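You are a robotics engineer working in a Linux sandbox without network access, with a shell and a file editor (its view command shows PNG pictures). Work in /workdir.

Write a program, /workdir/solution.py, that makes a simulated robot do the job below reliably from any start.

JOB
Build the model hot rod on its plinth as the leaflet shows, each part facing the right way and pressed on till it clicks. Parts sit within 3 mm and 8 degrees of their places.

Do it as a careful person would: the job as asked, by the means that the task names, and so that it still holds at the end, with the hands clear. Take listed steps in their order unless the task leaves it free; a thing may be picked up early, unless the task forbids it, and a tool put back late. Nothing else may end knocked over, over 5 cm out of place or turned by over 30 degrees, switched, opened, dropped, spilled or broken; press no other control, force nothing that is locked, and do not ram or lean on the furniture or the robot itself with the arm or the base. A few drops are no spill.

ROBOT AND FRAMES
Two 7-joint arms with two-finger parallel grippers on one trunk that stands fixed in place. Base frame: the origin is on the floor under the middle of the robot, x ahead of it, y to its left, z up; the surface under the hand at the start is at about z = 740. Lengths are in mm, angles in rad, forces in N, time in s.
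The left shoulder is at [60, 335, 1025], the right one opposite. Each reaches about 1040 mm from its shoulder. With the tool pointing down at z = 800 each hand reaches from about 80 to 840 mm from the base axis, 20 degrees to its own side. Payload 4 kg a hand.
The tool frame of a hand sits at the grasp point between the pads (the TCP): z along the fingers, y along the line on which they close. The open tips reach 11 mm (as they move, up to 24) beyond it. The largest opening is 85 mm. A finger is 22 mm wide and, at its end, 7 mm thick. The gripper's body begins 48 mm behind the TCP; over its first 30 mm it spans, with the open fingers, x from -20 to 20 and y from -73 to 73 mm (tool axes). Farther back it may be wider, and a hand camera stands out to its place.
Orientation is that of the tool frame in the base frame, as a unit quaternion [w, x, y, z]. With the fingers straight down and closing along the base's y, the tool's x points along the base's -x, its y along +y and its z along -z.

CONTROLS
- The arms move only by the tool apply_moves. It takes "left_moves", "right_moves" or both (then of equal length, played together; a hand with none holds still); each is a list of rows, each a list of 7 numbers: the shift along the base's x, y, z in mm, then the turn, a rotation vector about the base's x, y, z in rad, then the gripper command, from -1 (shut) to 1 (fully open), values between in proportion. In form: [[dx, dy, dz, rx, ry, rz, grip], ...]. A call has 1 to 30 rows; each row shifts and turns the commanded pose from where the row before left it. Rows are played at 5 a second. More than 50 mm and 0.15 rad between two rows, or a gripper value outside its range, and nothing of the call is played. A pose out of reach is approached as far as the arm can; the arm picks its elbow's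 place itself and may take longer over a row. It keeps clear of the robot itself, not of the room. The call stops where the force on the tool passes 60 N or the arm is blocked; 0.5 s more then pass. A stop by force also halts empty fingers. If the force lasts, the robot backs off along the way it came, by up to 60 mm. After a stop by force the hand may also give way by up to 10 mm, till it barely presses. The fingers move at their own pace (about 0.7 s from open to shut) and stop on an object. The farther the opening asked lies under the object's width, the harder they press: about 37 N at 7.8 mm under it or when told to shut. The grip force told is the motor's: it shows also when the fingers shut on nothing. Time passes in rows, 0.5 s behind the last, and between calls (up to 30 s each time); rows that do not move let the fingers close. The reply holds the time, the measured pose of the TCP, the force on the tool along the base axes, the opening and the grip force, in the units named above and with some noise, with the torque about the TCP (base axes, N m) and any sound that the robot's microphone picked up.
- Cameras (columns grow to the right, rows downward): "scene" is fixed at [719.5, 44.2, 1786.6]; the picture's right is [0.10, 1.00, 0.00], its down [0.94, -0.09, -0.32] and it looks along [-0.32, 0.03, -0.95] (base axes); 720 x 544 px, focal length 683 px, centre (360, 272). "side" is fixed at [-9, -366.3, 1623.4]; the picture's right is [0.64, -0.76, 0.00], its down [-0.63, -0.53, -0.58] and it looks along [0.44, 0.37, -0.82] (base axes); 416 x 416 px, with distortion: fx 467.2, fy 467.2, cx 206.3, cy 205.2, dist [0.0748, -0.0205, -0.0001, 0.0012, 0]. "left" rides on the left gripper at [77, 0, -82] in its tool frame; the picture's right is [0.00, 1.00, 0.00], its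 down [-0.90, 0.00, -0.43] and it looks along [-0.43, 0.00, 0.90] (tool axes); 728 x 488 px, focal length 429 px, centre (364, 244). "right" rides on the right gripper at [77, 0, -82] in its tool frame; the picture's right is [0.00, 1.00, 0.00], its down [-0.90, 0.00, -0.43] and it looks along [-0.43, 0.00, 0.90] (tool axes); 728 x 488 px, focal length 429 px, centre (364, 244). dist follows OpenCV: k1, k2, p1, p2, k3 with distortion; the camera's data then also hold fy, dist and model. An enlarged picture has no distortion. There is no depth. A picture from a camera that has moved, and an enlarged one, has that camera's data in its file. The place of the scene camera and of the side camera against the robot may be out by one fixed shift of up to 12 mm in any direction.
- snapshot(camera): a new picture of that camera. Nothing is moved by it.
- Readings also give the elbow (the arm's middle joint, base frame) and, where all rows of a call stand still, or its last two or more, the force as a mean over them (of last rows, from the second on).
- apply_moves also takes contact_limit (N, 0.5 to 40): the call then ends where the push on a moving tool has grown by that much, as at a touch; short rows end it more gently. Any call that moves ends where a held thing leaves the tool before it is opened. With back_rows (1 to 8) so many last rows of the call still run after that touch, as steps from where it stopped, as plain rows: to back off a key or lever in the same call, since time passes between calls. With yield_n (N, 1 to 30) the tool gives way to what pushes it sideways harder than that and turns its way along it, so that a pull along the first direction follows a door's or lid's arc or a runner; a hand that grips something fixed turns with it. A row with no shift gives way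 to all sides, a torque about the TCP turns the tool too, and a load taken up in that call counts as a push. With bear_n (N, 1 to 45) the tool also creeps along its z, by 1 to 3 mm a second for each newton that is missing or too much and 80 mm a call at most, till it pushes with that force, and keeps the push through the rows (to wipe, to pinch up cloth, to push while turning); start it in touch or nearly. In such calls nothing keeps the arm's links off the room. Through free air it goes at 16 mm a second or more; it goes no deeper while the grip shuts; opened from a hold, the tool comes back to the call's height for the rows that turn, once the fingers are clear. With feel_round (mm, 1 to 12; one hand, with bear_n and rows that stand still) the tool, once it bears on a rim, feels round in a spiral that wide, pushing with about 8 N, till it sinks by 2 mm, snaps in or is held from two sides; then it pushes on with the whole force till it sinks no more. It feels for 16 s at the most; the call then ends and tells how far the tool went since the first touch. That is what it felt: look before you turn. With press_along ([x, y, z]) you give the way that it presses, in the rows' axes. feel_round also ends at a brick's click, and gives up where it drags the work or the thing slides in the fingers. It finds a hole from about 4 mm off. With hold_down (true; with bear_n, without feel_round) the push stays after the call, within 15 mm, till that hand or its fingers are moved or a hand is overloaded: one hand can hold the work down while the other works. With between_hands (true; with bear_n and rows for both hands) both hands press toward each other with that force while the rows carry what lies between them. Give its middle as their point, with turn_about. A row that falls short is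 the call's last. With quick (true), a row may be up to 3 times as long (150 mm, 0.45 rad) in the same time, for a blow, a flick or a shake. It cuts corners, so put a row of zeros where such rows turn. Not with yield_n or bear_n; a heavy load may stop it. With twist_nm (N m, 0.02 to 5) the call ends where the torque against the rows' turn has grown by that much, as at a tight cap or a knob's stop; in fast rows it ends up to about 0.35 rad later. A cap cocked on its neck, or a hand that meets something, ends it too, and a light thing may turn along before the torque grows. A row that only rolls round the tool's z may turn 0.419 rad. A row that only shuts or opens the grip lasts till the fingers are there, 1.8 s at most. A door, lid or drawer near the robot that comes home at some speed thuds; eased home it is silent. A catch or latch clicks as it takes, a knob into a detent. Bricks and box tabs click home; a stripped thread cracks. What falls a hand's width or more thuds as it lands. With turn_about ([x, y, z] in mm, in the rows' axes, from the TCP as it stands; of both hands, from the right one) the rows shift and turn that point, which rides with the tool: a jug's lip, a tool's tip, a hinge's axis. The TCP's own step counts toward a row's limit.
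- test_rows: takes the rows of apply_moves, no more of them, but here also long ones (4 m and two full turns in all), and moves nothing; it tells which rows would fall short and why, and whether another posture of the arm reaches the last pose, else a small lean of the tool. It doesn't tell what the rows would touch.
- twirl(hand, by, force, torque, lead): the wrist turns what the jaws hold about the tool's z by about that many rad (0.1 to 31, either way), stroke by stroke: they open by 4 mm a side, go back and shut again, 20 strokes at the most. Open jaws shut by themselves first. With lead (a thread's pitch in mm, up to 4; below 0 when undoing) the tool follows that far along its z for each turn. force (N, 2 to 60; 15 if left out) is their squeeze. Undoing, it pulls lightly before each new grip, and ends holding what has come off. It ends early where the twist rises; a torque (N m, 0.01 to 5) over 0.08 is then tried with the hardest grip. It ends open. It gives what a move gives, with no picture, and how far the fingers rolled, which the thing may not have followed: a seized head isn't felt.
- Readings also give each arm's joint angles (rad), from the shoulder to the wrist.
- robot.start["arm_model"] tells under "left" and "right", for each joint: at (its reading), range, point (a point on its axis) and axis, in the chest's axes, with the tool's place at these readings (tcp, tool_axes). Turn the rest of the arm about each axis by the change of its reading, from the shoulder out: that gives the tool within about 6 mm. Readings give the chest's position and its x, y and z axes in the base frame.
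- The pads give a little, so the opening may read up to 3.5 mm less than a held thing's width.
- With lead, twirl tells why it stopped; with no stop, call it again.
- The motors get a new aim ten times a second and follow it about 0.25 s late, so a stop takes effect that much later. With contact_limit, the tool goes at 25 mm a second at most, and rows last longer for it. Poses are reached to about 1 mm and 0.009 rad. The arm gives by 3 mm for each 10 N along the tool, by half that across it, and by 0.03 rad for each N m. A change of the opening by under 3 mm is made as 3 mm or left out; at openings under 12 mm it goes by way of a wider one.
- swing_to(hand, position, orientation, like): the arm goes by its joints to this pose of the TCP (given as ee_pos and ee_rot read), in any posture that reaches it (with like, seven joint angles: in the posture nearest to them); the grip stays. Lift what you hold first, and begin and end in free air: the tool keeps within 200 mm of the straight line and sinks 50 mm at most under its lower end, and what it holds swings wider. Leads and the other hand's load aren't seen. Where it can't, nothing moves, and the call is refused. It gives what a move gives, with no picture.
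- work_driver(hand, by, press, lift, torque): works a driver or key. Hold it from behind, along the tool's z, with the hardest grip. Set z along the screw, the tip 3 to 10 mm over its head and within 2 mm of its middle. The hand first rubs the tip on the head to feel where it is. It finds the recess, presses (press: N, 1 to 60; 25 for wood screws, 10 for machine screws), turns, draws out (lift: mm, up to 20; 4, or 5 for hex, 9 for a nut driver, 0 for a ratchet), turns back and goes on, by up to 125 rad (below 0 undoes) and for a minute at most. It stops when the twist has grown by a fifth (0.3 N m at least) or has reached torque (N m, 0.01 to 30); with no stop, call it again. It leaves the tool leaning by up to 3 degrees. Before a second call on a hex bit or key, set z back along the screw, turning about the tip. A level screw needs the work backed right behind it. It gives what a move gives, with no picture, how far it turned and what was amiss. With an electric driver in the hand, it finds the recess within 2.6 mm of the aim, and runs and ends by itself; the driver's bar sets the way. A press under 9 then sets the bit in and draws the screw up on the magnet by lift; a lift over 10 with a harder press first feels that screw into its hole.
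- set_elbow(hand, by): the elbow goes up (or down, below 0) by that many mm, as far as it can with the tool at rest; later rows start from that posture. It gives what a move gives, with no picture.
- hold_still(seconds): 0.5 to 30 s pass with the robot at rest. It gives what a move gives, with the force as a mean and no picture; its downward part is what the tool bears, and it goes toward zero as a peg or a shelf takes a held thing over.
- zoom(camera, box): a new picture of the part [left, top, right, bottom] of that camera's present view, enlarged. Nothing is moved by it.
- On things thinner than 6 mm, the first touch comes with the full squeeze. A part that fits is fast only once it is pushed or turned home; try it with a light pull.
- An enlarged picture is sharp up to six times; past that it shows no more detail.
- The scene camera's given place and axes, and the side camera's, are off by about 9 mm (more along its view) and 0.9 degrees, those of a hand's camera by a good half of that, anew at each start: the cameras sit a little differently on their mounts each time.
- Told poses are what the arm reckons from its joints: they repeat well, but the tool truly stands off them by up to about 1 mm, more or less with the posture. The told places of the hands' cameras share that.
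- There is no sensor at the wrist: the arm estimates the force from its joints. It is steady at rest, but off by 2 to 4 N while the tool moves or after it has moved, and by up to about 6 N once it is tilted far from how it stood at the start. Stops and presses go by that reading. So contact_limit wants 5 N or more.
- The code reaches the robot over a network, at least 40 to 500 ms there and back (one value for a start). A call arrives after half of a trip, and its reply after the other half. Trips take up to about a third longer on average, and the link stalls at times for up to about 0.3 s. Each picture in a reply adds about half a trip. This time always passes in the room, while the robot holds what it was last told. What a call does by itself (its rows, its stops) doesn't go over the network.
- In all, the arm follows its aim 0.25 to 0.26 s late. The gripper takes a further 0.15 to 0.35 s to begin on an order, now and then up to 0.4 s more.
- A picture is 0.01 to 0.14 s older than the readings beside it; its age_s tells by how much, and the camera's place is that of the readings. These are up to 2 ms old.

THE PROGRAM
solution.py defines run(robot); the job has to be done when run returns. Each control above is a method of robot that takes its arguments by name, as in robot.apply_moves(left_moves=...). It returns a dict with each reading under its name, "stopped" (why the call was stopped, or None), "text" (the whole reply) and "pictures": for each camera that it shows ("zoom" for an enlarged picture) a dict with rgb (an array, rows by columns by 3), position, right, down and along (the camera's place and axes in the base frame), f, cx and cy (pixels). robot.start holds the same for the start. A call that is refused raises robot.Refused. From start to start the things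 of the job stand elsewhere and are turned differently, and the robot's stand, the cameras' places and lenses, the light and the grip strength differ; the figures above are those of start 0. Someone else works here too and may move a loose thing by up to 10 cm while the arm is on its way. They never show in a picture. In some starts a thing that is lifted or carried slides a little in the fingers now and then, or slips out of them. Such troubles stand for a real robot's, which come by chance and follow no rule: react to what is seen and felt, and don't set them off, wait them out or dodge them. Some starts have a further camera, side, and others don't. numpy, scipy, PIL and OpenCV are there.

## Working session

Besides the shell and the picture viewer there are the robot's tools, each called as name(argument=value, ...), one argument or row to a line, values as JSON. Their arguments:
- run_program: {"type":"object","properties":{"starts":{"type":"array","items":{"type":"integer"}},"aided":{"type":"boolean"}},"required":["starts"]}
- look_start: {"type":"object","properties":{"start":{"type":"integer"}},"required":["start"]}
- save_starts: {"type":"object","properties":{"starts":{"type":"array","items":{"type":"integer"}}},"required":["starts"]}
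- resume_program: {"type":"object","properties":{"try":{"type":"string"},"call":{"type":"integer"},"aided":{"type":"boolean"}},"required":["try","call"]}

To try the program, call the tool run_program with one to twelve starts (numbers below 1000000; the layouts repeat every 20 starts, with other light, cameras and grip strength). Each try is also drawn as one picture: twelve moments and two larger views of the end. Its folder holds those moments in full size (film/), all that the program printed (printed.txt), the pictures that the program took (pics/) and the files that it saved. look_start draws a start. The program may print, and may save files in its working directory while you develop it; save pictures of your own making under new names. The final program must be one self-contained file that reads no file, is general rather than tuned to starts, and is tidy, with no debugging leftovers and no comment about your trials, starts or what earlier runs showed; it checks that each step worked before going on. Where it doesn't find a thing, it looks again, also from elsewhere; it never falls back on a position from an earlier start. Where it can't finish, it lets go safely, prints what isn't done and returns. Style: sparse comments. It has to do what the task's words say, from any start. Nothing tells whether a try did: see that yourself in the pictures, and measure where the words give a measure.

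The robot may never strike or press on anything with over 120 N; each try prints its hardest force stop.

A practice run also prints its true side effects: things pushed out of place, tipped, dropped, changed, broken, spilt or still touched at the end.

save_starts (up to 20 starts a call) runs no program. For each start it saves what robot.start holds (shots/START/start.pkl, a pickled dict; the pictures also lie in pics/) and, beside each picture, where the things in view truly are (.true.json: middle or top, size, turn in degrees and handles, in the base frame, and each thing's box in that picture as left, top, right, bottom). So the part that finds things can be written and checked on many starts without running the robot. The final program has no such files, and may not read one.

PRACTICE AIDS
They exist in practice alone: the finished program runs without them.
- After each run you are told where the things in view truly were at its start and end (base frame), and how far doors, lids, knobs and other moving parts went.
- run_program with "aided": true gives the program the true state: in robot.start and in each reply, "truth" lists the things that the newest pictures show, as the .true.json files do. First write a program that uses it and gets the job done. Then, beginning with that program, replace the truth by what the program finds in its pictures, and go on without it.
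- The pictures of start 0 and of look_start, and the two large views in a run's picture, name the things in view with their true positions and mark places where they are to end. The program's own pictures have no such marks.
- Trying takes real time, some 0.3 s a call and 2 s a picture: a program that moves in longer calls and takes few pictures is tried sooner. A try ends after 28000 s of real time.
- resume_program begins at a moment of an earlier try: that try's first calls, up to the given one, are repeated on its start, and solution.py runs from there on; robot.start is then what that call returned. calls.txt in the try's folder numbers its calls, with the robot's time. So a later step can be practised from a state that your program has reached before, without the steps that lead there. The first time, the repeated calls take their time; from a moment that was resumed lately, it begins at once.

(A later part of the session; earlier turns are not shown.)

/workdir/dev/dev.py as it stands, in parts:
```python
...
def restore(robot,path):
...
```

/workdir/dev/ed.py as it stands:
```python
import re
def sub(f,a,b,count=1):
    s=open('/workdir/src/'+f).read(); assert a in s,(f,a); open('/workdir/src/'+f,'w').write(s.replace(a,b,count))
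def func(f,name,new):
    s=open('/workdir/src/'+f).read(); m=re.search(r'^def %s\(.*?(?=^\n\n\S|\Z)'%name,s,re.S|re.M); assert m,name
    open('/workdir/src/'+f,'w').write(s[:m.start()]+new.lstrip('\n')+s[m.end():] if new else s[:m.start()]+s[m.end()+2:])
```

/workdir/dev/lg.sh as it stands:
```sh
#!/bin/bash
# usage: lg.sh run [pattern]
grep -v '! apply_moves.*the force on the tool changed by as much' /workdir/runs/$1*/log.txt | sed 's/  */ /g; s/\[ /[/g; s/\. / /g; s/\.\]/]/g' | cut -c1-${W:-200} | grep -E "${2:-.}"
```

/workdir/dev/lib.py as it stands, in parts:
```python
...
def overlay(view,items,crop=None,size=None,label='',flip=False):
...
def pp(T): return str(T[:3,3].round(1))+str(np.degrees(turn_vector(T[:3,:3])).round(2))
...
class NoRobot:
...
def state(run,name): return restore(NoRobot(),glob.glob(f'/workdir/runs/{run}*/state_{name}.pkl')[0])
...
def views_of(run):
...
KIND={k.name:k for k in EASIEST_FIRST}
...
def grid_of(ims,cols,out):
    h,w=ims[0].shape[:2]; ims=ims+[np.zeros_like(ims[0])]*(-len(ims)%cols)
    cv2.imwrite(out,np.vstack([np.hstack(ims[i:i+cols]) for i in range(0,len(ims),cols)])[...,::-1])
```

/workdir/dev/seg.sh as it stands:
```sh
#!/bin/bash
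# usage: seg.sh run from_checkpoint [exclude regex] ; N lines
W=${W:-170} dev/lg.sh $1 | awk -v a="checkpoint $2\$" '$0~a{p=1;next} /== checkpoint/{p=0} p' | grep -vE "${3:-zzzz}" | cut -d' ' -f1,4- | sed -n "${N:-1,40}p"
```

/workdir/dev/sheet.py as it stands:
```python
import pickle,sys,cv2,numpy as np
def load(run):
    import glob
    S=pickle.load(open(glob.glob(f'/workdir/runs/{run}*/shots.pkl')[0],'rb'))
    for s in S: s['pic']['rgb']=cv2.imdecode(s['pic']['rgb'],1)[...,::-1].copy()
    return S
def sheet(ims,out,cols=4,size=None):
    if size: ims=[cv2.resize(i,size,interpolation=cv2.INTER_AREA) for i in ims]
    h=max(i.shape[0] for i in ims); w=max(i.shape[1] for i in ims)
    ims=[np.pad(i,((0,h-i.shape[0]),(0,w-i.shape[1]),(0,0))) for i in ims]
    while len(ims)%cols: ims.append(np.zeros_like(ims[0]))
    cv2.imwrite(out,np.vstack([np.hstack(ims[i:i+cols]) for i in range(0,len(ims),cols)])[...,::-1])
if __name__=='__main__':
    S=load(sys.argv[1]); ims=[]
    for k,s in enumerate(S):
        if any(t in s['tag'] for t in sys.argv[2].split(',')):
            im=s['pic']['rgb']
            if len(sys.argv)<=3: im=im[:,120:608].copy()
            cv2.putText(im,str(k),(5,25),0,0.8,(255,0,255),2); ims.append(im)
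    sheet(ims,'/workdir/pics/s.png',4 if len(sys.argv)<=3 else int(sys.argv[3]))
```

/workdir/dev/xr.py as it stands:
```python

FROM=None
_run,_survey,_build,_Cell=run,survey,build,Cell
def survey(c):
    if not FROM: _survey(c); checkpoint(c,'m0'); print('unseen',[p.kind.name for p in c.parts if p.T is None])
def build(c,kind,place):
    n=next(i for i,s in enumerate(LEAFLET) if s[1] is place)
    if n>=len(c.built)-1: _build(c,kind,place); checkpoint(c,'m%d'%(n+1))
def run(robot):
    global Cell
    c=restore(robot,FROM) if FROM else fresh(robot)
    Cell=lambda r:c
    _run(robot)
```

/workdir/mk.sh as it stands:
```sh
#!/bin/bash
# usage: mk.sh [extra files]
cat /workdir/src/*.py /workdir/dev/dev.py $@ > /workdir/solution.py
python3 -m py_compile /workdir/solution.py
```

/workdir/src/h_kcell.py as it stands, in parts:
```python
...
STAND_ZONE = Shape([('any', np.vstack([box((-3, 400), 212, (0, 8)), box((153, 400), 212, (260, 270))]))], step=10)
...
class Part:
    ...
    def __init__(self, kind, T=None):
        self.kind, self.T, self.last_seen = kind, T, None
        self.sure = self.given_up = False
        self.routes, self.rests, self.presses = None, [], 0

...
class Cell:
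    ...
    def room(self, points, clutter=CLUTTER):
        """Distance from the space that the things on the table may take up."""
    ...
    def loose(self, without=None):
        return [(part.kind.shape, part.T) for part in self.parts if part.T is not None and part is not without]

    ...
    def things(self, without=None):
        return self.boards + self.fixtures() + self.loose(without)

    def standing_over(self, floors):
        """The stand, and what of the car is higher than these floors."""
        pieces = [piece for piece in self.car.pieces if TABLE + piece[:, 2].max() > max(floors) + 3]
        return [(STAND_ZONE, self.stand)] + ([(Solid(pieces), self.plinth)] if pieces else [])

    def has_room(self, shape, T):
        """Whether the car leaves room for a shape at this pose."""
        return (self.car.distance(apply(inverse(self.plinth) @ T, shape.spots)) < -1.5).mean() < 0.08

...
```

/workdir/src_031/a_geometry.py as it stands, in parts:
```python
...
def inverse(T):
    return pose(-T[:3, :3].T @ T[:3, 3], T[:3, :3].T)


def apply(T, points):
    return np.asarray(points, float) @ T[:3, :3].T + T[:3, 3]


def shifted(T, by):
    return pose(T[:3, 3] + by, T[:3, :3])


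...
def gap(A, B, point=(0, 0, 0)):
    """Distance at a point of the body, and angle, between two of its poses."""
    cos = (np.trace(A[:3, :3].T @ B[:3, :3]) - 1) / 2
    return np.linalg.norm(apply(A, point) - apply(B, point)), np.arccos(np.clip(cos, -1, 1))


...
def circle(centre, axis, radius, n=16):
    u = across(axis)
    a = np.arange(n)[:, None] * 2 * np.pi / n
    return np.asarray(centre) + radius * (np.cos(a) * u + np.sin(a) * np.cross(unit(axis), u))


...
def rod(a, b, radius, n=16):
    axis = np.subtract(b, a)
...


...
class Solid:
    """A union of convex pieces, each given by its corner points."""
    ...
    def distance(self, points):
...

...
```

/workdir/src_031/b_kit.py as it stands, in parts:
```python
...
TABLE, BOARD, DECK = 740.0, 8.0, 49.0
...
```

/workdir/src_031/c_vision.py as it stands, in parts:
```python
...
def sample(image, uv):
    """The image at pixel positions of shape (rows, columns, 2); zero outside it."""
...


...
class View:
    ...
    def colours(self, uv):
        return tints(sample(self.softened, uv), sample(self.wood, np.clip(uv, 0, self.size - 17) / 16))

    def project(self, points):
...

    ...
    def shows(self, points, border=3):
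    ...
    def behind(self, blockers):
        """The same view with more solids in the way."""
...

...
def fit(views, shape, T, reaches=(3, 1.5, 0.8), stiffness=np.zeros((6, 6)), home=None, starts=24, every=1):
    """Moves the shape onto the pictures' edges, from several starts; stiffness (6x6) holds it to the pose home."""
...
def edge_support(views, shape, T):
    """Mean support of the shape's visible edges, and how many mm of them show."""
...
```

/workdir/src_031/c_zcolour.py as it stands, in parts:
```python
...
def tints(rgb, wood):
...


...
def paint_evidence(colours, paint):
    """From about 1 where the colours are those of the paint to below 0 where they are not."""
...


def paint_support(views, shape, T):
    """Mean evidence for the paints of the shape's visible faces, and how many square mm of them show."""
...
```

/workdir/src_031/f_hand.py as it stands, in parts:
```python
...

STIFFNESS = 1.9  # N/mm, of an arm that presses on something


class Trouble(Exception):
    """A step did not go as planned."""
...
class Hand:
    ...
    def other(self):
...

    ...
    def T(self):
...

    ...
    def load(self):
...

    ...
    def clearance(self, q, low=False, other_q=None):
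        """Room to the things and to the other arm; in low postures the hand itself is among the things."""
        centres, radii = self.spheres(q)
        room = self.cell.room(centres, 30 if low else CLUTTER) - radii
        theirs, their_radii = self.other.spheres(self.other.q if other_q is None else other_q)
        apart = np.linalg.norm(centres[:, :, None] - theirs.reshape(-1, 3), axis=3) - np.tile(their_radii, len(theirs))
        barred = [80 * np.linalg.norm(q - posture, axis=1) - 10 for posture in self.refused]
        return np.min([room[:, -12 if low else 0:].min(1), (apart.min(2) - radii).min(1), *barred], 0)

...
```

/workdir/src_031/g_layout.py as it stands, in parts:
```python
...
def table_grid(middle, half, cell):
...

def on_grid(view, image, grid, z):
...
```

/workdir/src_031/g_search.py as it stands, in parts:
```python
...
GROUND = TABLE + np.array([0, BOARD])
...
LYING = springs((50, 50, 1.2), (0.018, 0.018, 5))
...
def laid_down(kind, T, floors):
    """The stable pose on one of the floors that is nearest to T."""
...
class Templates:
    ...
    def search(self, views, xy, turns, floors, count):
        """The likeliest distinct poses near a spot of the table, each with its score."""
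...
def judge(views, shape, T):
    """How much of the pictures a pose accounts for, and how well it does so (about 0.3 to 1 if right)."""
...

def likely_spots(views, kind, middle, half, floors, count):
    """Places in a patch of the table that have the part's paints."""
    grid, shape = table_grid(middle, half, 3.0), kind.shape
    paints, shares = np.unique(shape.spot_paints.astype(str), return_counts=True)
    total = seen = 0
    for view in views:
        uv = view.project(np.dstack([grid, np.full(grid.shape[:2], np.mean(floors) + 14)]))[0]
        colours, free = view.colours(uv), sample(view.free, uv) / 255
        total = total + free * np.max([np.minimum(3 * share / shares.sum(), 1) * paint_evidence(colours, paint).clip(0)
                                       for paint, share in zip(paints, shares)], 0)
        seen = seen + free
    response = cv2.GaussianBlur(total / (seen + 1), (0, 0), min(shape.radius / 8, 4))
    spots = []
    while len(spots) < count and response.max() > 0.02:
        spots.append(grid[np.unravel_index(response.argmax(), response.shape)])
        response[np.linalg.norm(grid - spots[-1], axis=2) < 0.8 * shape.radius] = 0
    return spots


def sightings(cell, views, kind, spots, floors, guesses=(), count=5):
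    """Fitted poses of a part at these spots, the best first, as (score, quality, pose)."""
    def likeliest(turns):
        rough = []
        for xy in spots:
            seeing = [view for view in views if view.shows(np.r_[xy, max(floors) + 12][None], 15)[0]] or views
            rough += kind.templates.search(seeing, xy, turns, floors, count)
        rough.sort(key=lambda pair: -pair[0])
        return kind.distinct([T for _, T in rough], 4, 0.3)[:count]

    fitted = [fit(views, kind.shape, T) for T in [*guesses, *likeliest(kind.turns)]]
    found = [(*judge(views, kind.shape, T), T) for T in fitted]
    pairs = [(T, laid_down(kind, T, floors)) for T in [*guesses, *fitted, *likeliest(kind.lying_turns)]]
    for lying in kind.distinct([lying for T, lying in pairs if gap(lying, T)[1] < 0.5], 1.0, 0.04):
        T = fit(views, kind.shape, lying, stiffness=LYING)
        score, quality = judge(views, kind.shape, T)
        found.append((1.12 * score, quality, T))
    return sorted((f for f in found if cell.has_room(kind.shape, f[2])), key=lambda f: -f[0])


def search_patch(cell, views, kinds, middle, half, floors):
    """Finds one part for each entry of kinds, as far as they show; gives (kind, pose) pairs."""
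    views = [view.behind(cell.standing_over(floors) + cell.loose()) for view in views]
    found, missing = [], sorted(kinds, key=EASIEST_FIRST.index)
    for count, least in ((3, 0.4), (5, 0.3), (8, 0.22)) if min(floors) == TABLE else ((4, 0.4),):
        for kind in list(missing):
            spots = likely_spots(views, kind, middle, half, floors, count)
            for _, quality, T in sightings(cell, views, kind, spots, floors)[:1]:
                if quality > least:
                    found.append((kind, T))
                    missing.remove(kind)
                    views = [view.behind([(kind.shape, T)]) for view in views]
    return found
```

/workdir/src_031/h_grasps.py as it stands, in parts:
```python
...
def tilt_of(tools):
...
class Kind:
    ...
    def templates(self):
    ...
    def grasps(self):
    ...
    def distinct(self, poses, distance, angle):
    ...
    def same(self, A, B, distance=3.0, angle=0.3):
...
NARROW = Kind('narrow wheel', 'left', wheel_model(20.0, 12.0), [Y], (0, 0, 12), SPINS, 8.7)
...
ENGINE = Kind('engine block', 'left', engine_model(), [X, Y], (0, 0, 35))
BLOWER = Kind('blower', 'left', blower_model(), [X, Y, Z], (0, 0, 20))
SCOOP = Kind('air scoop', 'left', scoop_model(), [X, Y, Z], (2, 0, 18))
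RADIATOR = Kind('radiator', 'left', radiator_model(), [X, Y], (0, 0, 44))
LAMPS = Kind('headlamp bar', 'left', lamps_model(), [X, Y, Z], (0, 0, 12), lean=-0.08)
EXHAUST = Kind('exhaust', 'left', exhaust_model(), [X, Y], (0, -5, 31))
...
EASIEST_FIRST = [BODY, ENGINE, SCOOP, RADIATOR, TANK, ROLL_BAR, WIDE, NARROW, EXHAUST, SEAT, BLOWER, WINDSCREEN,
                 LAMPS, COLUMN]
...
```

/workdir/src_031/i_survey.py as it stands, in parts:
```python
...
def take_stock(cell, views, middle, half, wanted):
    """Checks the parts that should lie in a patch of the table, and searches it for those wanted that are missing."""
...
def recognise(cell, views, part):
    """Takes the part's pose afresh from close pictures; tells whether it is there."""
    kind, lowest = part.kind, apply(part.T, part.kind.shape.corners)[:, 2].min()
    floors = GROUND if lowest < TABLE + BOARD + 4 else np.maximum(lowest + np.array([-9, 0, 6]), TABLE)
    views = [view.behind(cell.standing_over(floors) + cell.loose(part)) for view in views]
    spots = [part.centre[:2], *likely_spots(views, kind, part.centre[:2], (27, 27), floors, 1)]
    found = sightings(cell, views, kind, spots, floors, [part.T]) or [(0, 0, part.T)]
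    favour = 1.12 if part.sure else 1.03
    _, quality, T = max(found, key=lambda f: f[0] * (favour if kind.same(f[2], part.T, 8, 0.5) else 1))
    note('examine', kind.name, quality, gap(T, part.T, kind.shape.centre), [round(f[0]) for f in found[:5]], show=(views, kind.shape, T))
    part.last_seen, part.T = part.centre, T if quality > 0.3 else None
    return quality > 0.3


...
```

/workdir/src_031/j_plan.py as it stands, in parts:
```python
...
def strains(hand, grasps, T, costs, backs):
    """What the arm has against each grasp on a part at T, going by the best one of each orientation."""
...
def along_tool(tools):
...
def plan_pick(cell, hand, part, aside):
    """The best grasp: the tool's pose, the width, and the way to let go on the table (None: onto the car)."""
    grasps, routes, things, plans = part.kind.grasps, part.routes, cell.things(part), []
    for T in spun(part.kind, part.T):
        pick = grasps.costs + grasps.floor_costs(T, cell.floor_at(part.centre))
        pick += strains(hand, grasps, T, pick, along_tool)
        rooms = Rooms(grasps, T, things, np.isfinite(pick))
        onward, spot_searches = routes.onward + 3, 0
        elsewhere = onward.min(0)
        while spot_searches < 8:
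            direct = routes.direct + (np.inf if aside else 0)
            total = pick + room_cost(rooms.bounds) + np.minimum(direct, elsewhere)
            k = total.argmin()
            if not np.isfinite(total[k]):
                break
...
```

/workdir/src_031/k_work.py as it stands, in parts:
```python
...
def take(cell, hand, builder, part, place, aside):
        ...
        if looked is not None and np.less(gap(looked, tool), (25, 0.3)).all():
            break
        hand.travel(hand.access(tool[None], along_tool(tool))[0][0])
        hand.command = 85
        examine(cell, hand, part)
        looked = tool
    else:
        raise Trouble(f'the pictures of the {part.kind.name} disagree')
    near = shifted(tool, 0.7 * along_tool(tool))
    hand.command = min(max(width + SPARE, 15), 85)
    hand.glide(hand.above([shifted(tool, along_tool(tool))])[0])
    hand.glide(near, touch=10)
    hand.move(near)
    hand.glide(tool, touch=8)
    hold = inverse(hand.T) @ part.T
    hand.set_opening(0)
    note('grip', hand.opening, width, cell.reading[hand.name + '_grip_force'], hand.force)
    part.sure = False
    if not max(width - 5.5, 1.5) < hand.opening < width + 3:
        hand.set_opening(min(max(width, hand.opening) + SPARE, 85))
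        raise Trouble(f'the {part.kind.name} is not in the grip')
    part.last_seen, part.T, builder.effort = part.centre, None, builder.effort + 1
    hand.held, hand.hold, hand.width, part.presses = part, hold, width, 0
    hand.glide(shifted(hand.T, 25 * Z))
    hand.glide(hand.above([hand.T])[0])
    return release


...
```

View /workdir/pics/t.png

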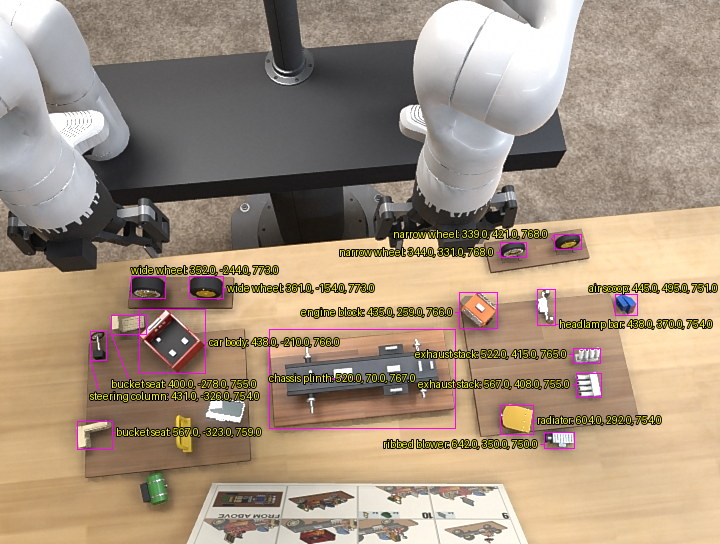

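```bash
cd /workdir; cat > /tmp/e2.py <<'E'
exec(open('/workdir/dev/ed.py').read())
func('g_search.py','likely_spots','''
def own_paints(colours, shape):
    """From 0 to 1, how far the colours are among the main paints of a shape."""
    paints, counts = np.unique(shape.spot_paints.astype(str), return_counts=True)
    return np.max([min(3 * count / counts.sum(), 1) * paint_evidence(colours, paint).clip(0)
                   for paint, count in zip(paints, counts)], 0)


def likely_spots(views, shape, middle, half, floors, count):
    """Places in a patch of the table that have the shape's paints, unlike the ground round them."""
    grid = table_grid(middle, half, 3.0)
    total = seen = 0
    for view in views:
        uv = view.project(np.dstack([grid, np.full(grid.shape[:2], np.mean(floors) + 14)]))[0]
        free = sample(view.free, uv) / 255
        total, seen = total + free * own_paints(view.colours(uv), shape), seen + free
    near, wide = (cv2.GaussianBlur(total / (seen + 1), (0, 0), spread) for spread in (min(shape.radius / 8, 4), 12))
    response, spots = near - wide, []
    while len(spots) < count and response.max() > 0.02:
        spots.append(grid[np.unravel_index(response.argmax(), response.shape)])
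        response[np.linalg.norm(grid - spots[-1], axis=2) < 0.8 * shape.radius] = 0
    return spots


def stands_out(views, shape, T):
    """1 if the ground round the shape has other colours than its own, down to 0 if it has the same."""
    ring, alike = circle(apply(T, shape.centre), Z, shape.radius + 5, 24), [0.0]
    for view in views:
        alike += list(own_paints(view.colours(view.project(ring)[0][None])[0], shape)[view.shows(ring)])
    return np.clip(1.6 - 2.5 * np.mean(alike), 0, 1)


def is_borne(shape, T, things):
    """Whether the shape could lie like this on the table and the things: not sunk in, not afloat, not toppling."""
    points, centre = apply(T, np.vstack([shape.outermost, shape.spots[::2]])), apply(T, shape.centre)
    gaps = np.min([points[:, 2] - TABLE] + [
        other.distance(apply(inverse(U), points)) for other, U in things
        if other is not STAND_ZONE and np.linalg.norm(apply(U, other.centre) - centre) < other.radius + shape.radius], 0)
    feet = points[gaps < 2.2] - centre
    return abs(gaps.min()) < 2.2 and (feet @ circle(np.zeros(3), Z, 1, 12).T).max(0).min() > -4
''')
func('g_search.py','sightings','''
def sightings(cell, views, kind, spots, floors, things, guesses=(), count=5):
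    """Fitted poses of a part at these spots, the best first, as (score, quality, pose)."""
    def likeliest(turns):
        rough = []
        for xy in spots:
            seeing = [view for view in views if view.shows(np.r_[xy, max(floors) + 12][None], 15)[0]] or views
            rough += kind.templates.search(seeing, xy, turns, floors, count)
        rough.sort(key=lambda pair: -pair[0])
        return kind.distinct([T for _, T in rough], 4, 0.3)[:count]

    def rated(T, favour):
        score, quality = np.multiply(judge(views, kind.shape, T), stands_out(views, kind.shape, T))
        return score * (favour if is_borne(kind.shape, T, things) else 1), quality, T

    fitted = [fit(views, kind.shape, T) for T in [*guesses, *likeliest(kind.turns)]]
    pairs = [(T, laid_down(kind, T, floors)) for T in [*guesses, *fitted, *likeliest(kind.lying_turns)]]
    lying = kind.distinct([flat for T, flat in pairs if gap(flat, T)[1] < 0.5], 1.0, 0.04)
    found = [rated(T, 1.1) for T in fitted] + [rated(fit(views, kind.shape, T, stiffness=LYING), 1.25) for T in lying]
    return sorted((f for f in found if cell.has_room(kind.shape, f[2])), key=lambda f: -f[0])
''')
sub('g_search.py','''    found, missing = [], sorted(kinds, key=EASIEST_FIRST.index)
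''','''    found, missing, things = [], sorted(kinds, key=EASIEST_FIRST.index), cell.things()
''')
sub('g_search.py','spots = likely_spots(views, kind, middle','spots = likely_spots(views, kind.shape, middle')
sub('g_search.py','sightings(cell, views, kind, spots, floors)[:1]','sightings(cell, views, kind, spots, floors, things)[:1]')
sub('g_search.py','''                    missing.remove(kind)
''','''                    missing.remove(kind)
                    things.append((kind.shape, T))
''')
sub('i_survey.py','*likely_spots(views, kind, part.centre','*likely_spots(views, kind.shape, part.centre')
sub('i_survey.py','sightings(cell, views, kind, spots, floors, [part.T])','sightings(cell, views, kind, spots, floors, cell.things(part), [part.T])')
sub('f_hand.py','''        return np.min([room[:, -12 if low else 0:].min(1), (apart.min(2) - radii).min(1), *barred], 0)''',
'''        trunk = TRUNK.distance(centres[:, :-7].reshape(-1, 3)).reshape(len(centres), -1) - radii[:-7]
        return np.min([room[:, -12 if low else 0:].min(1), (apart.min(2) - radii).min(1), trunk.min(1), *barred], 0)''')
sub('f_hand.py','Room to the things and to the other arm;','Room to the things, the other arm and the trunk;')
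sub('f_hand.py','''STIFFNESS = 1.9  # N/mm, of an arm that presses on something
''','''STIFFNESS = 1.9  # N/mm, of an arm that presses on something
TRUNK = Solid([rod((x, y, TABLE), (x, y, top), radius, 12)
               for x, y, top, radius in ((-30, 0, 1800, 85), (60, 335, 1080, 55), (60, -335, 1080, 55))])
''')
sub('j_plan.py','''        pick += strains(hand, grasps, T, pick, along_tool)
''','''        for tool in part.fumbles:
            pick += 8 * tilt_of(T @ grasps.tools) ** 2 + 4 * (grasps.tools[:, :3, :3] * (inverse(T) @ tool)[:3, :3]).sum((1, 2)).__gt__(2.95)
        pick += strains(hand, grasps, T, pick, along_tool)
''')
sub('j_plan.py','''        for tool in part.fumbles:
            pick += 8 * tilt_of(T @ grasps.tools) ** 2 + 4 * (grasps.tools[:, :3, :3] * (inverse(T) @ tool)[:3, :3]).sum((1, 2)).__gt__(2.95)
''','''        for tool in part.fumbles:
            alike = (grasps.tools[:, :3, :3] * (inverse(T) @ tool)[:3, :3]).sum((1, 2)) > 2.95
            pick += 8 * tilt_of(T @ grasps.tools) ** 2 + 4 * alike
''')
sub('k_work.py','''    near = shifted(tool, 0.7 * along_tool(tool))
''','''    near = shifted(tool, 0.7 * along_tool(tool))
    part.fumbles.append(tool)
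''')
sub('k_work.py','''    hand.held, hand.hold, hand.width, part.presses = part, hold, width, 0
''','''    hand.held, hand.hold, hand.width, part.presses, part.fumbles = part, hold, width, 0, []
''')
sub('h_kcell.py','self.routes, self.rests, self.presses = None, [], 0','self.routes, self.rests, self.fumbles, self.presses = None, [], [], 0')
E
python3 /tmp/e2.py; grep -n "outermost\|self.centre\|self.radius" src/a_geometry.py; grep -n "def circle" -A6 src/a_geometry.py; grep -n "def distance" -B8 -A4 src/a_geometry.py
cat > /tmp/t37.py <<'E'
exec(open('/workdir/dev/lib.py').read())
import re
def note(*a,show=None): pass
ims=[];S=[];n=0
for d in sorted(sum([glob.glob('/workdir/runs/'+a) for a in sys.argv[1:]],[])):
    get,R,F=views_of(os.path.basename(d)+'/')
    cps=[(int(l.split()[3][1:]),l.split()[-1]) for l in open(d+'/log.txt') if '== checkpoint' in l]
    for v0,name in cps:
        f=next((f for f in F if f[0]=='examine' and f[1][0]==v0),None)
        if not f: continue
        c=restore(NoRobot(),d+f'/state_{name}.pkl'); kind=KIND[f[2]]
        ps=[p for p in c.parts if p.kind is kind and p.T is not None]
        if not ps or float(re.search(r'(-?\d\.\d\d) \(',f[4]).group(1))<0.3: continue
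        p=min(ps,key=lambda p:np.linalg.norm(p.centre-f[3][:3,3])); views=[get(k) for k in f[1]]
        ok=recognise(c,views,p); n+=1
        vv=[v.behind(c.standing_over(GROUND)+c.loose(p)) for v in views]
        S.append(stands_out(vv,kind.shape,f[3]))
        b0=is_borne(kind.shape,f[3],c.things(p)); b1=ok and is_borne(kind.shape,p.T,c.things(p))
        if not ok or not kind.same(p.T,f[3],1.5,0.08) or not b1 or S[-1]<0.9:
            g=gap(p.T,f[3],kind.shape.centre) if ok else (0,0)
            print(d[-11:],name,kind.name,ok,'gap %.1f %.2f'%g,'borne',b0,b1,'out %.2f'%S[-1],'up',f[3][2,:3],p.T[2,:3] if ok else '')
            if ok and not kind.same(p.T,f[3],1.5,0.08): ims+=[overlay(views[0],[(kind.shape,T)],1.3,200,d[-2:]+name+t) for T,t in ((f[3],' old'),(p.T,' new'))]
print(n,np.percentile(S,[0,5,50]))
if ims: grid_of(ims[:40],8,'/workdir/pics/t.png')
E
time python3 /tmp/t37.py '031_*'
```

```text
154:        self.centre = (self.low + self.high) / 2
155:        self.radius = np.linalg.norm(self.corners - self.centre, axis=1).max()
161:    def outermost(self):
92:def circle(centre, axis, radius, n=16):
93-    u = across(axis)
94-    a = np.arange(n)[:, None] * 2 * np.pi / n
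95-    return np.asarray(centre) + radius * (np.cos(a) * u + np.sin(a) * np.cross(unit(axis), u))
96-
97-
98-def lathe(origin, axis, profile, n=16):
161-    def outermost(self):
162-        return self.corners[ConvexHull(self.corners).vertices]
163-
164-    def piece_distances(self, points):
165-        """For each piece and point, how far outside the point is (below 0 inside)."""
166-        heights = self.all_planes[:, :3] @ np.asarray(points, np.float32).T + self.all_planes[:, 3:]
167-        return np.maximum.reduceat(heights, self.starts, axis=0)
168-
169:    def distance(self, points):
170-        return self.piece_distances(points).min(0)
171-
172-    def hides(self, points, eye, skin=0.12):
173-        """Whether the solid stands between each point and the eye."""
031_start26 m1 narrow wheel True gap 6.6 0.20 borne True True out 1.00 up [ 1.  -0.1 -0. ] [ 0.96 -0.29 -0.  ]
031_start26 m2 wide wheel True gap 0.4 0.05 borne False False out 1.00 up [1.  0.1 0. ] [0.99 0.15 0.  ]
031_start26 m3 wide wheel True gap 0.0 0.00 borne False False out 1.00 up [1.  0.1 0. ] [1.  0.1 0. ]
031_start27 m15 windscreen True gap 1.0 0.14 borne False True out 1.00 up [ 0.95 -0.01 -0.3 ] [ 0.99  0.   -0.16]
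031_start38 m17 roll bar False gap 0.0 0.00 borne True False out 1.00 up [ 1.    0.   -0.06] 
153 [1. 1. 1.]
real	2m33.222s
user	3m40.121s
sys	0m2.868s
```

```bash
cd /workdir; W=120 dev/lg.sh 031_start26 'board' | cut -d' ' -f4-; N=1,4 dev/seg.sh 031_start38 m17; N=1,4 dev/seg.sh 031_start38 m16; cat > /tmp/t38.py <<'E'
exec(open('/workdir/dev/lib.py').read())
get,R,F=views_of('031_start38/'); c=state('031_start38','m17'); p=c.parts[0]
f=[f for f in F if f[0]=='examine' and f[2]=='roll bar'][0]; views=[get(k) for k in f[1]]
print(pp(p.T),pp(f[3]),f[4]); T0=p.T
vv=[v.behind(c.standing_over(GROUND)+c.loose(p)) for v in views]
print(likely_spots(vv,p.kind.shape,p.centre[:2],(27,27),GROUND,1),p.centre)
recognise(c,views,p)
grid_of([overlay(v,[(p.kind.shape,T)],1.8,300) for v in views for T in (T0,f[3])],4,'/workdir/pics/t.png')
E
python3 /tmp/t38.py
```

```text
v14 board 0.48 [429.2 313.6 741.5][-0 -0 -2]
v18 board 0.46 [430.8 314.4 739.2][-0 -0 -2]
v18 board 0.54 [260 268.6 738.8][0 0 17]
v18 board 0.48 [426 -271.9 740.5][0 0 0]
v22 board 0.45 [424.7 -271.4 741.6][-0 -0 0]
v22 board 0.20 [218.7 -304.4 740.1][-0 0 0]
1670 v273 plan roll bar right 6.12 up [-0.01 -0.01 1 ] tilt 0.43 w 44.93 room 12.00 None
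1678 v275 examine roll bar 0.88 (67.34 2.95) (189 169 80 62 29)
1678 v275 plan roll bar right 24.29 up [1 0 -0.06] tilt 48.69 w 44.93 room 6.33 [0 0 1]
1686 v277 examine roll bar 0.94 (1.37 0.00) (401 401 401 367 366)
1546 v253 plan tank right 12.97 up [-0.94 -0.19 0.29] tilt 66.01 w 42.40 room 9.69 None
1556 v255 examine tank 0.92 (10.68 0.55) (326 326 302 302 301)
1556 v255 plan tank right 18.89 up [-0.99 0 0.12] tilt 15.77 w 42.40 room 11.47 [-0 0 1]
1565 v257 examine tank 0.96 (1.00 0.00) (352 315 315 313 239)
[ 578.2 -144.   749. ][-0.47  0.01 90.1 ] [ 584.8 -113.8  754.7][-59.59 -79.17 -55.89] examine roll bar 0.88 (67.34 2.95) (189 169 80 62 29)
[] [ 578.01 -143.78  781.21]
examine roll bar 0.1 (np.float64(31.90537535567226), np.float64(0.2749289569317423)) [29, 9, -5, -15, -17]
```

View /workdir/pics/t.png

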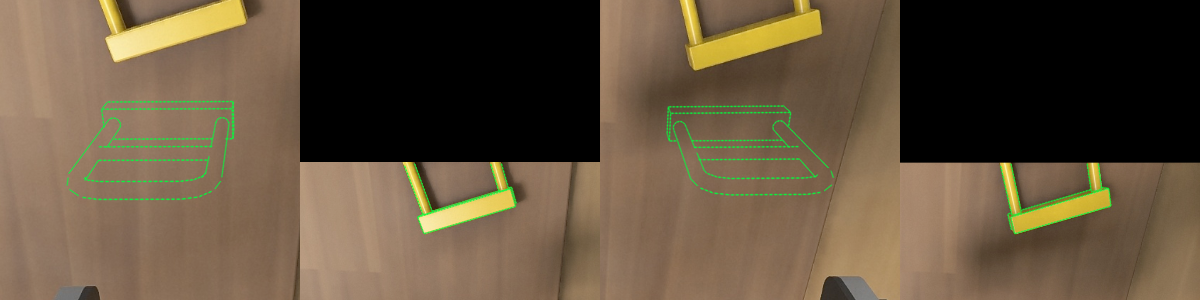

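```bash
cd /workdir; cat > /tmp/t39.py <<'E'
exec(open('/workdir/dev/lib.py').read())
def note(*a,show=None): print(*[pp(x) if isinstance(x,np.ndarray) and x.shape==(4,4) else x for x in a])
get,R,F=views_of('031_start26/'); c=state('031_start26','m0')
p=[p for p in c.parts if p.kind is NARROW and p.T[1,3]>300][0]; p.last_seen=p.centre; p.T=None
views=[get(k) for k in range(24,28)]
take_stock(c,views,np.array([230,300.]),(130,130),lambda q:q is p)
for f in [f for f in F if f[0]=='examine' and 'narrow' in f[2]][1:16]:
    vv=[get(k).behind(c.standing_over(GROUND)+c.loose(p)) for k in f[1]]; print('%.2f'%stands_out(vv,NARROW.shape,f[3]),end=' ')
print()
get,R,F=views_of('031_start39/'); c=state('031_start39','m0'); views=[get(k) for k in range(14,18)]
take_stock(c,views,c.mats['left'][:2,3]+(-30,0),(190,180),lambda part: part.kind.side=='left')
tr={}
for j in glob.glob('/workdir/shots/39/pics/*.true.json'):
    for t in json.load(open(j))['things']:
        if t['centre'][1]>100: tr[tuple(t['centre'])]=t['name']
print(tr)
for v in views[:2]:
  for cen,n in tr.items():
    uv=v.project(np.array(cen)+(0,0,4))[0]; print(n[:8],sample(v.softened,uv[None,None])[0,0],sample(v.wood,uv[None,None]/16)[0,0].round(),v.colours(uv[None,None])[0,0],end=' | ')
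  print()
E
time python3 /tmp/t39.py
```

```text
found narrow wheel [228.5 339.9 748.3][ -4.85  -5.38 -70.79]
1.00 0.36 0.18 0.27 0.70 0.50 0.54 0.86 0.77 0.68 0.62 0.66 0.68 0.71 1.00 
{(316.0, 335.0, 768.0): 'narrow wheel', (313.0, 245.0, 768.0): 'narrow wheel', (573.0, 289.0, 766.0): 'engine block', (491.0, 177.0, 758.0): 'ribbed blower', (449.0, 409.0, 757.0): 'air scoop', (418.0, 220.0, 754.0): 'radiator', (477.0, 295.0, 754.0): 'headlamp bar', (460.0, 345.0, 755.0): 'exhaust stack', (331.0, 159.0, 747.0): 'exhaust stack'}
narrow w [120 121 125] [226. 212. 183.] [-0.08 -0.02 -0.51] | narrow w [121 122 126] [224. 207. 177.] [-0.09 -0.02 -0.48] | engine b [231 156 121] [237. 221. 186.] [ 0.14 -0.04 -0.25] | ribbed b [253 253 253] [244. 230. 192.] [-0.08 -0.02  0.14] | air scoo [255 255 255] [248. 238. 207.] [-0.06 -0.02  0.1 ] | radiator [253 254 174] [248. 235. 188.] [0.03 0.04 0.01] | headlamp [254 252 248] [241. 225. 192.] [-0.07 -0.01  0.14] | exhaust  [228 228 226] [245. 235. 203.] [-0.06 -0.02  0.  ] | exhaust  [246 244 242] [239. 234. 211.] [-0.04 -0.01  0.07] | 
narrow w [113 114 118] [242. 228. 193.] [-0.09 -0.02 -0.63] | narrow w [113 116 119] [228. 210. 176.] [-0.1  -0.02 -0.54] | engine b [242 180 128] [247. 233. 191.] [ 0.12 -0.02 -0.21] | ribbed b [251 253 254] [248. 240. 200.] [-0.08 -0.02  0.1 ] | air scoo [164 255 255] [254. 247. 215.] [-0.19  0.04 -0.05] | radiator [255 254 170] [250. 241. 195.] [ 0.05  0.04 -0.02] | headlamp [250 243 239] [252. 245. 210.] [-0.05 -0.02  0.04] | exhaust  [248 248 248] [254. 249. 216.] [-0.05 -0.02  0.04] | exhaust  [227 226 223] [256. 253. 225.] [-0.04 -0.02 -0.08] | 
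real	0m38.586s
user	1m6.084s
sys	0m0.819s
```

```bash
cd /workdir; cat > /tmp/e3.py <<'E'
exec(open('/workdir/dev/ed.py').read())
sub('c_vision.py','''        return tints(sample(self.softened, uv), sample(self.wood, np.clip(uv, 0, self.size - 17) / 16))
''','''        """The tints at these pixels, made up for the way that they fade in a glaring picture."""
        wood = sample(self.wood, np.clip(uv, 0, self.size - 17) / 16)
        return tints(sample(self.softened, uv), wood) * np.clip(wood.mean(-1, keepdims=True) / 45 - 3, 1, 2)
''')
func('g_search.py','stands_out','''
def stands_out(views, shape, T):
    """1 if the ground round the shape has other colours than its own; 0 if it has the same, or is off the table."""
    ring = circle(apply(T, shape.centre), Z, shape.radius + 5, 24)
    colours = np.vstack([np.zeros(3)] + [view.colours(view.project(ring)[0][None])[0, view.shows(ring)] for view in views])
    foreign = (colours[:, 0] < -0.08) & (colours[:, 2] < 0) & (ring[0, 2] < TABLE + DECK)
    return np.clip(min(1.6 - 2.5 * own_paints(colours, shape).mean(), 2.6 - 3.5 * foreign.mean()), 0, 1)
''')
E
python3 /tmp/e3.py; sed -i '/^for v in views\[:2\]/,$d' /tmp/t39.py; time python3 /tmp/t39.py
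```

```text
found narrow wheel [228.5 339.9 748.3][ -4.85  -5.38 -70.79]
1.00 0.00 0.00 0.00 0.70 0.50 0.54 0.86 0.77 0.68 0.60 0.60 0.67 0.60 1.00 
found radiator [439.8 212.6 753.3][-16.23 -88.95 -16.07]
found exhaust [451.5 361.  755.2][-35.17 118.55 -99.65]
{(316.0, 335.0, 768.0): 'narrow wheel', (313.0, 245.0, 768.0): 'narrow wheel', (573.0, 289.0, 766.0): 'engine block', (491.0, 177.0, 758.0): 'ribbed blower', (449.0, 409.0, 757.0): 'air scoop', (418.0, 220.0, 754.0): 'radiator', (477.0, 295.0, 754.0): 'headlamp bar', (460.0, 345.0, 755.0): 'exhaust stack', (331.0, 159.0, 747.0): 'exhaust stack'}
real	0m46.068s
user	1m16.985s
sys	0m1.628s
```

```bash
cd /workdir; sed -i 's/2.6 - 3.5 \* foreign/2.2 - 3.5 * foreign/' src/g_search.py; cat > /tmp/t40.py <<'E'
exec(open('/workdir/dev/lib.py').read())
get,R,F=views_of('031_start39/'); c=state('031_start39','m0'); views=[get(k).behind(c.standing_over(GROUND)+c.loose()) for k in range(14,18)]
tr=[(ENGINE,573,289),(BLOWER,491,177),(SCOOP,449,409),(RADIATOR,418,220),(LAMPS,477,295),(EXHAUST,460,345),(EXHAUST,331,159)]
ims=[]
for kind,x,y in tr:
    sp=likely_spots(views,kind.shape,c.mats['left'][:2,3]+(-30,0),(190,180),GROUND,8)
    rank=[i for i,s in enumerate(sp) if np.hypot(s[0]-x,s[1]-y)<18]
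    f=sightings(c,views,kind,[np.array([x,y])],GROUND,c.things())[0]; T=f[2]
    print(kind.name,'rank',rank,len(sp),'q %.2f'%f[1],'edges %.2f'%edge_support(views,kind.shape,T)[0],'paint %.2f'%paint_support(views,kind.shape,T)[0],'out %.2f'%stands_out(views,kind.shape,T),apply(T,kind.shape.centre).round())
    ims+=[overlay(views[0],[(kind.shape,T)],1.5,200)]
    ims+=[overlay(views[2],[(kind.shape,T)],1.5,200)]
grid_of(ims[::2]+ims[1::2],7,'/workdir/pics/t.png')
E
python3 /tmp/t40.py
```

```text
engine block rank [] 8 q 0.13 edges 0.34 paint -0.10 out 0.75 [574. 289. 766.]
blower rank [] 8 q 0.23 edges 0.27 paint 0.63 out 0.85 [492. 177. 758.]
air scoop rank [] 8 q 0.23 edges 0.46 paint -0.32 out 1.00 [450. 410. 757.]
radiator rank [4] 8 q 0.23 edges 0.40 paint 0.00 out 1.00 [419. 220. 753.]
headlamp bar rank [] 8 q 0.32 edges 0.36 paint 0.31 out 1.00 [477. 296. 754.]
exhaust rank [0] 8 q 0.25 edges 0.28 paint 0.60 out 1.00 [460. 348. 754.]
exhaust rank [] 8 q 0.00 edges 0.14 paint 0.63 out 0.00 [333. 160. 746.]
```

View /workdir/pics/t.png

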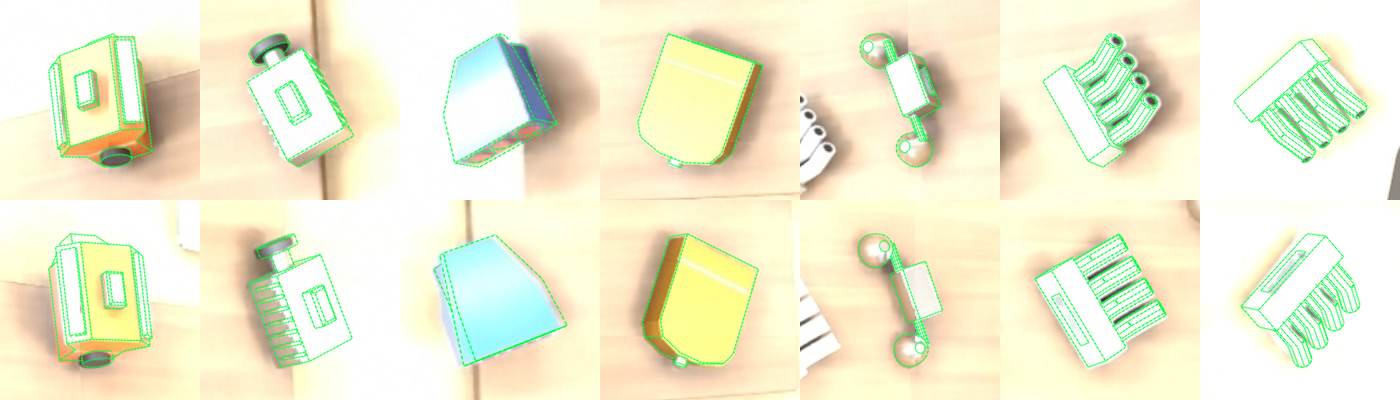

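```bash
cd /workdir; cat > /tmp/e4.py <<'E'
exec(open('/workdir/dev/ed.py').read())
sub('c_vision.py','''        """The tints at these pixels, made up for the way that they fade in a glaring picture."""
        wood = sample(self.wood, np.clip(uv, 0, self.size - 17) / 16)
        return tints(sample(self.softened, uv), wood) * np.clip(wood.mean(-1, keepdims=True) / 45 - 3, 1, 2)
''','''        return tints(sample(self.softened, uv), sample(self.wood, np.clip(uv, 0, self.size - 17) / 16))
''')
E
python3 /tmp/e4.py; cat > /tmp/t41.py <<'E'
exec(open('/workdir/dev/lib.py').read())
get,R,F=views_of('031_start39/'); c=state('031_start39','m0')
tr=[(ENGINE,573,289),(BLOWER,491,177),(SCOOP,449,409),(RADIATOR,418,220),(LAMPS,477,295),(EXHAUST,460,345),(EXHAUST,331,159)]
raw={k:get(k).rgb.copy() for k in list(range(14,18))+[0,2,3]}; pics=[]
for knee,top in ((150,500),(120,700),(170,600)):
    x=np.arange(256.); lut=x+(top-255)*(np.maximum(x-knee,0)/(255-knee))**3; lut=np.uint8(lut/top*255)
    vs={}
    for k in raw:
        v=copy(get(k)); v.rgb=lut[raw[k]]; v.levels={}; [v.__dict__.pop(a,None) for a in ('softened','wood','free')]; vs[k]=v
    g=table_grid(c.mats['left'][:2,3],(90,110),10)
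    wood=np.median(np.vstack([on_grid(v,v.softened,g,TABLE)[on_grid(v,v.free,g,TABLE)>0] for k,v in vs.items() if k>10]),axis=0)
    for v in vs.values(): v.hand.wood=wood
    views=[vs[k].behind(c.standing_over(GROUND)+c.loose()) for k in range(14,18)]
    print(knee,top,wood); pics.append(cv2.resize(views[0].rgb,(500,335)))
    for kind,x,y in tr:
        sp=likely_spots(views,kind.shape,c.mats['left'][:2,3]+(-30,0),(190,180),GROUND,8)
        rank=[i for i,s in enumerate(sp) if np.hypot(s[0]-x,s[1]-y)<18]
        f=sightings(c,views,kind,[np.array([x,y])],GROUND,c.things())[0]; T=f[2]
        print(kind.name[:6],rank,'q %.2f'%f[1],'e %.2f'%edge_support(views,kind.shape,T)[0],'p %.2f'%paint_support(views,kind.shape,T)[0],'o %.1f'%stands_out(views,kind.shape,T),end=' | ')
    print()
grid_of(pics,3,'/workdir/pics/t.png')
E
python3 /tmp/t41.py
```

```text
150 500 [251. 249. 133.]
engine [] q 0.22 e 0.40 p -0.23 o 1.0 | blower [] q 0.17 e 0.32 p -0.06 o 1.0 | air sc [] q 0.60 e 0.50 p 0.52 o 1.0 | radiat [0] q 0.39 e 0.43 p 0.23 o 1.0 | headla [] q 0.32 e 0.40 p -0.02 o 1.0 | exhaus [] q 0.18 e 0.35 p -0.43 o 1.0 | exhaus [] q 0.03 e 0.27 p -0.42 o 1.0 | 
120 700 [252. 250. 127.]
engine [] q 0.21 e 0.40 p -0.26 o 1.0 | blower [] q 0.16 e 0.32 p -0.09 o 1.0 | air sc [] q 0.60 e 0.50 p 0.55 o 1.0 | radiat [0] q 0.35 e 0.43 p 0.15 o 1.0 | headla [] q 0.32 e 0.41 p -0.04 o 1.0 | exhaus [] q 0.18 e 0.35 p -0.45 o 1.0 | exhaus [] q 0.03 e 0.27 p -0.44 o 1.0 | 
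170 600 [251. 247. 107.]
engine [] q 0.22 e 0.41 p -0.28 o 1.0 | blower [] q 0.16 e 0.32 p -0.12 o 1.0 | air sc [2] q 0.58 e 0.50 p 0.63 o 0.9 | radiat [0] q 0.39 e 0.43 p 0.22 o 1.0 | headla [] q 0.32 e 0.41 p -0.05 o 1.0 | exhaus [] q 0.19 e 0.36 p -0.48 o 1.0 | exhaus [] q 0.05 e 0.28 p -0.46 o 1.0 | 
```

```bash
cd /workdir; ./mk.sh dev/xr.py; rm -rf src_036; cp -r src src_036
```

```text
(no output)
```

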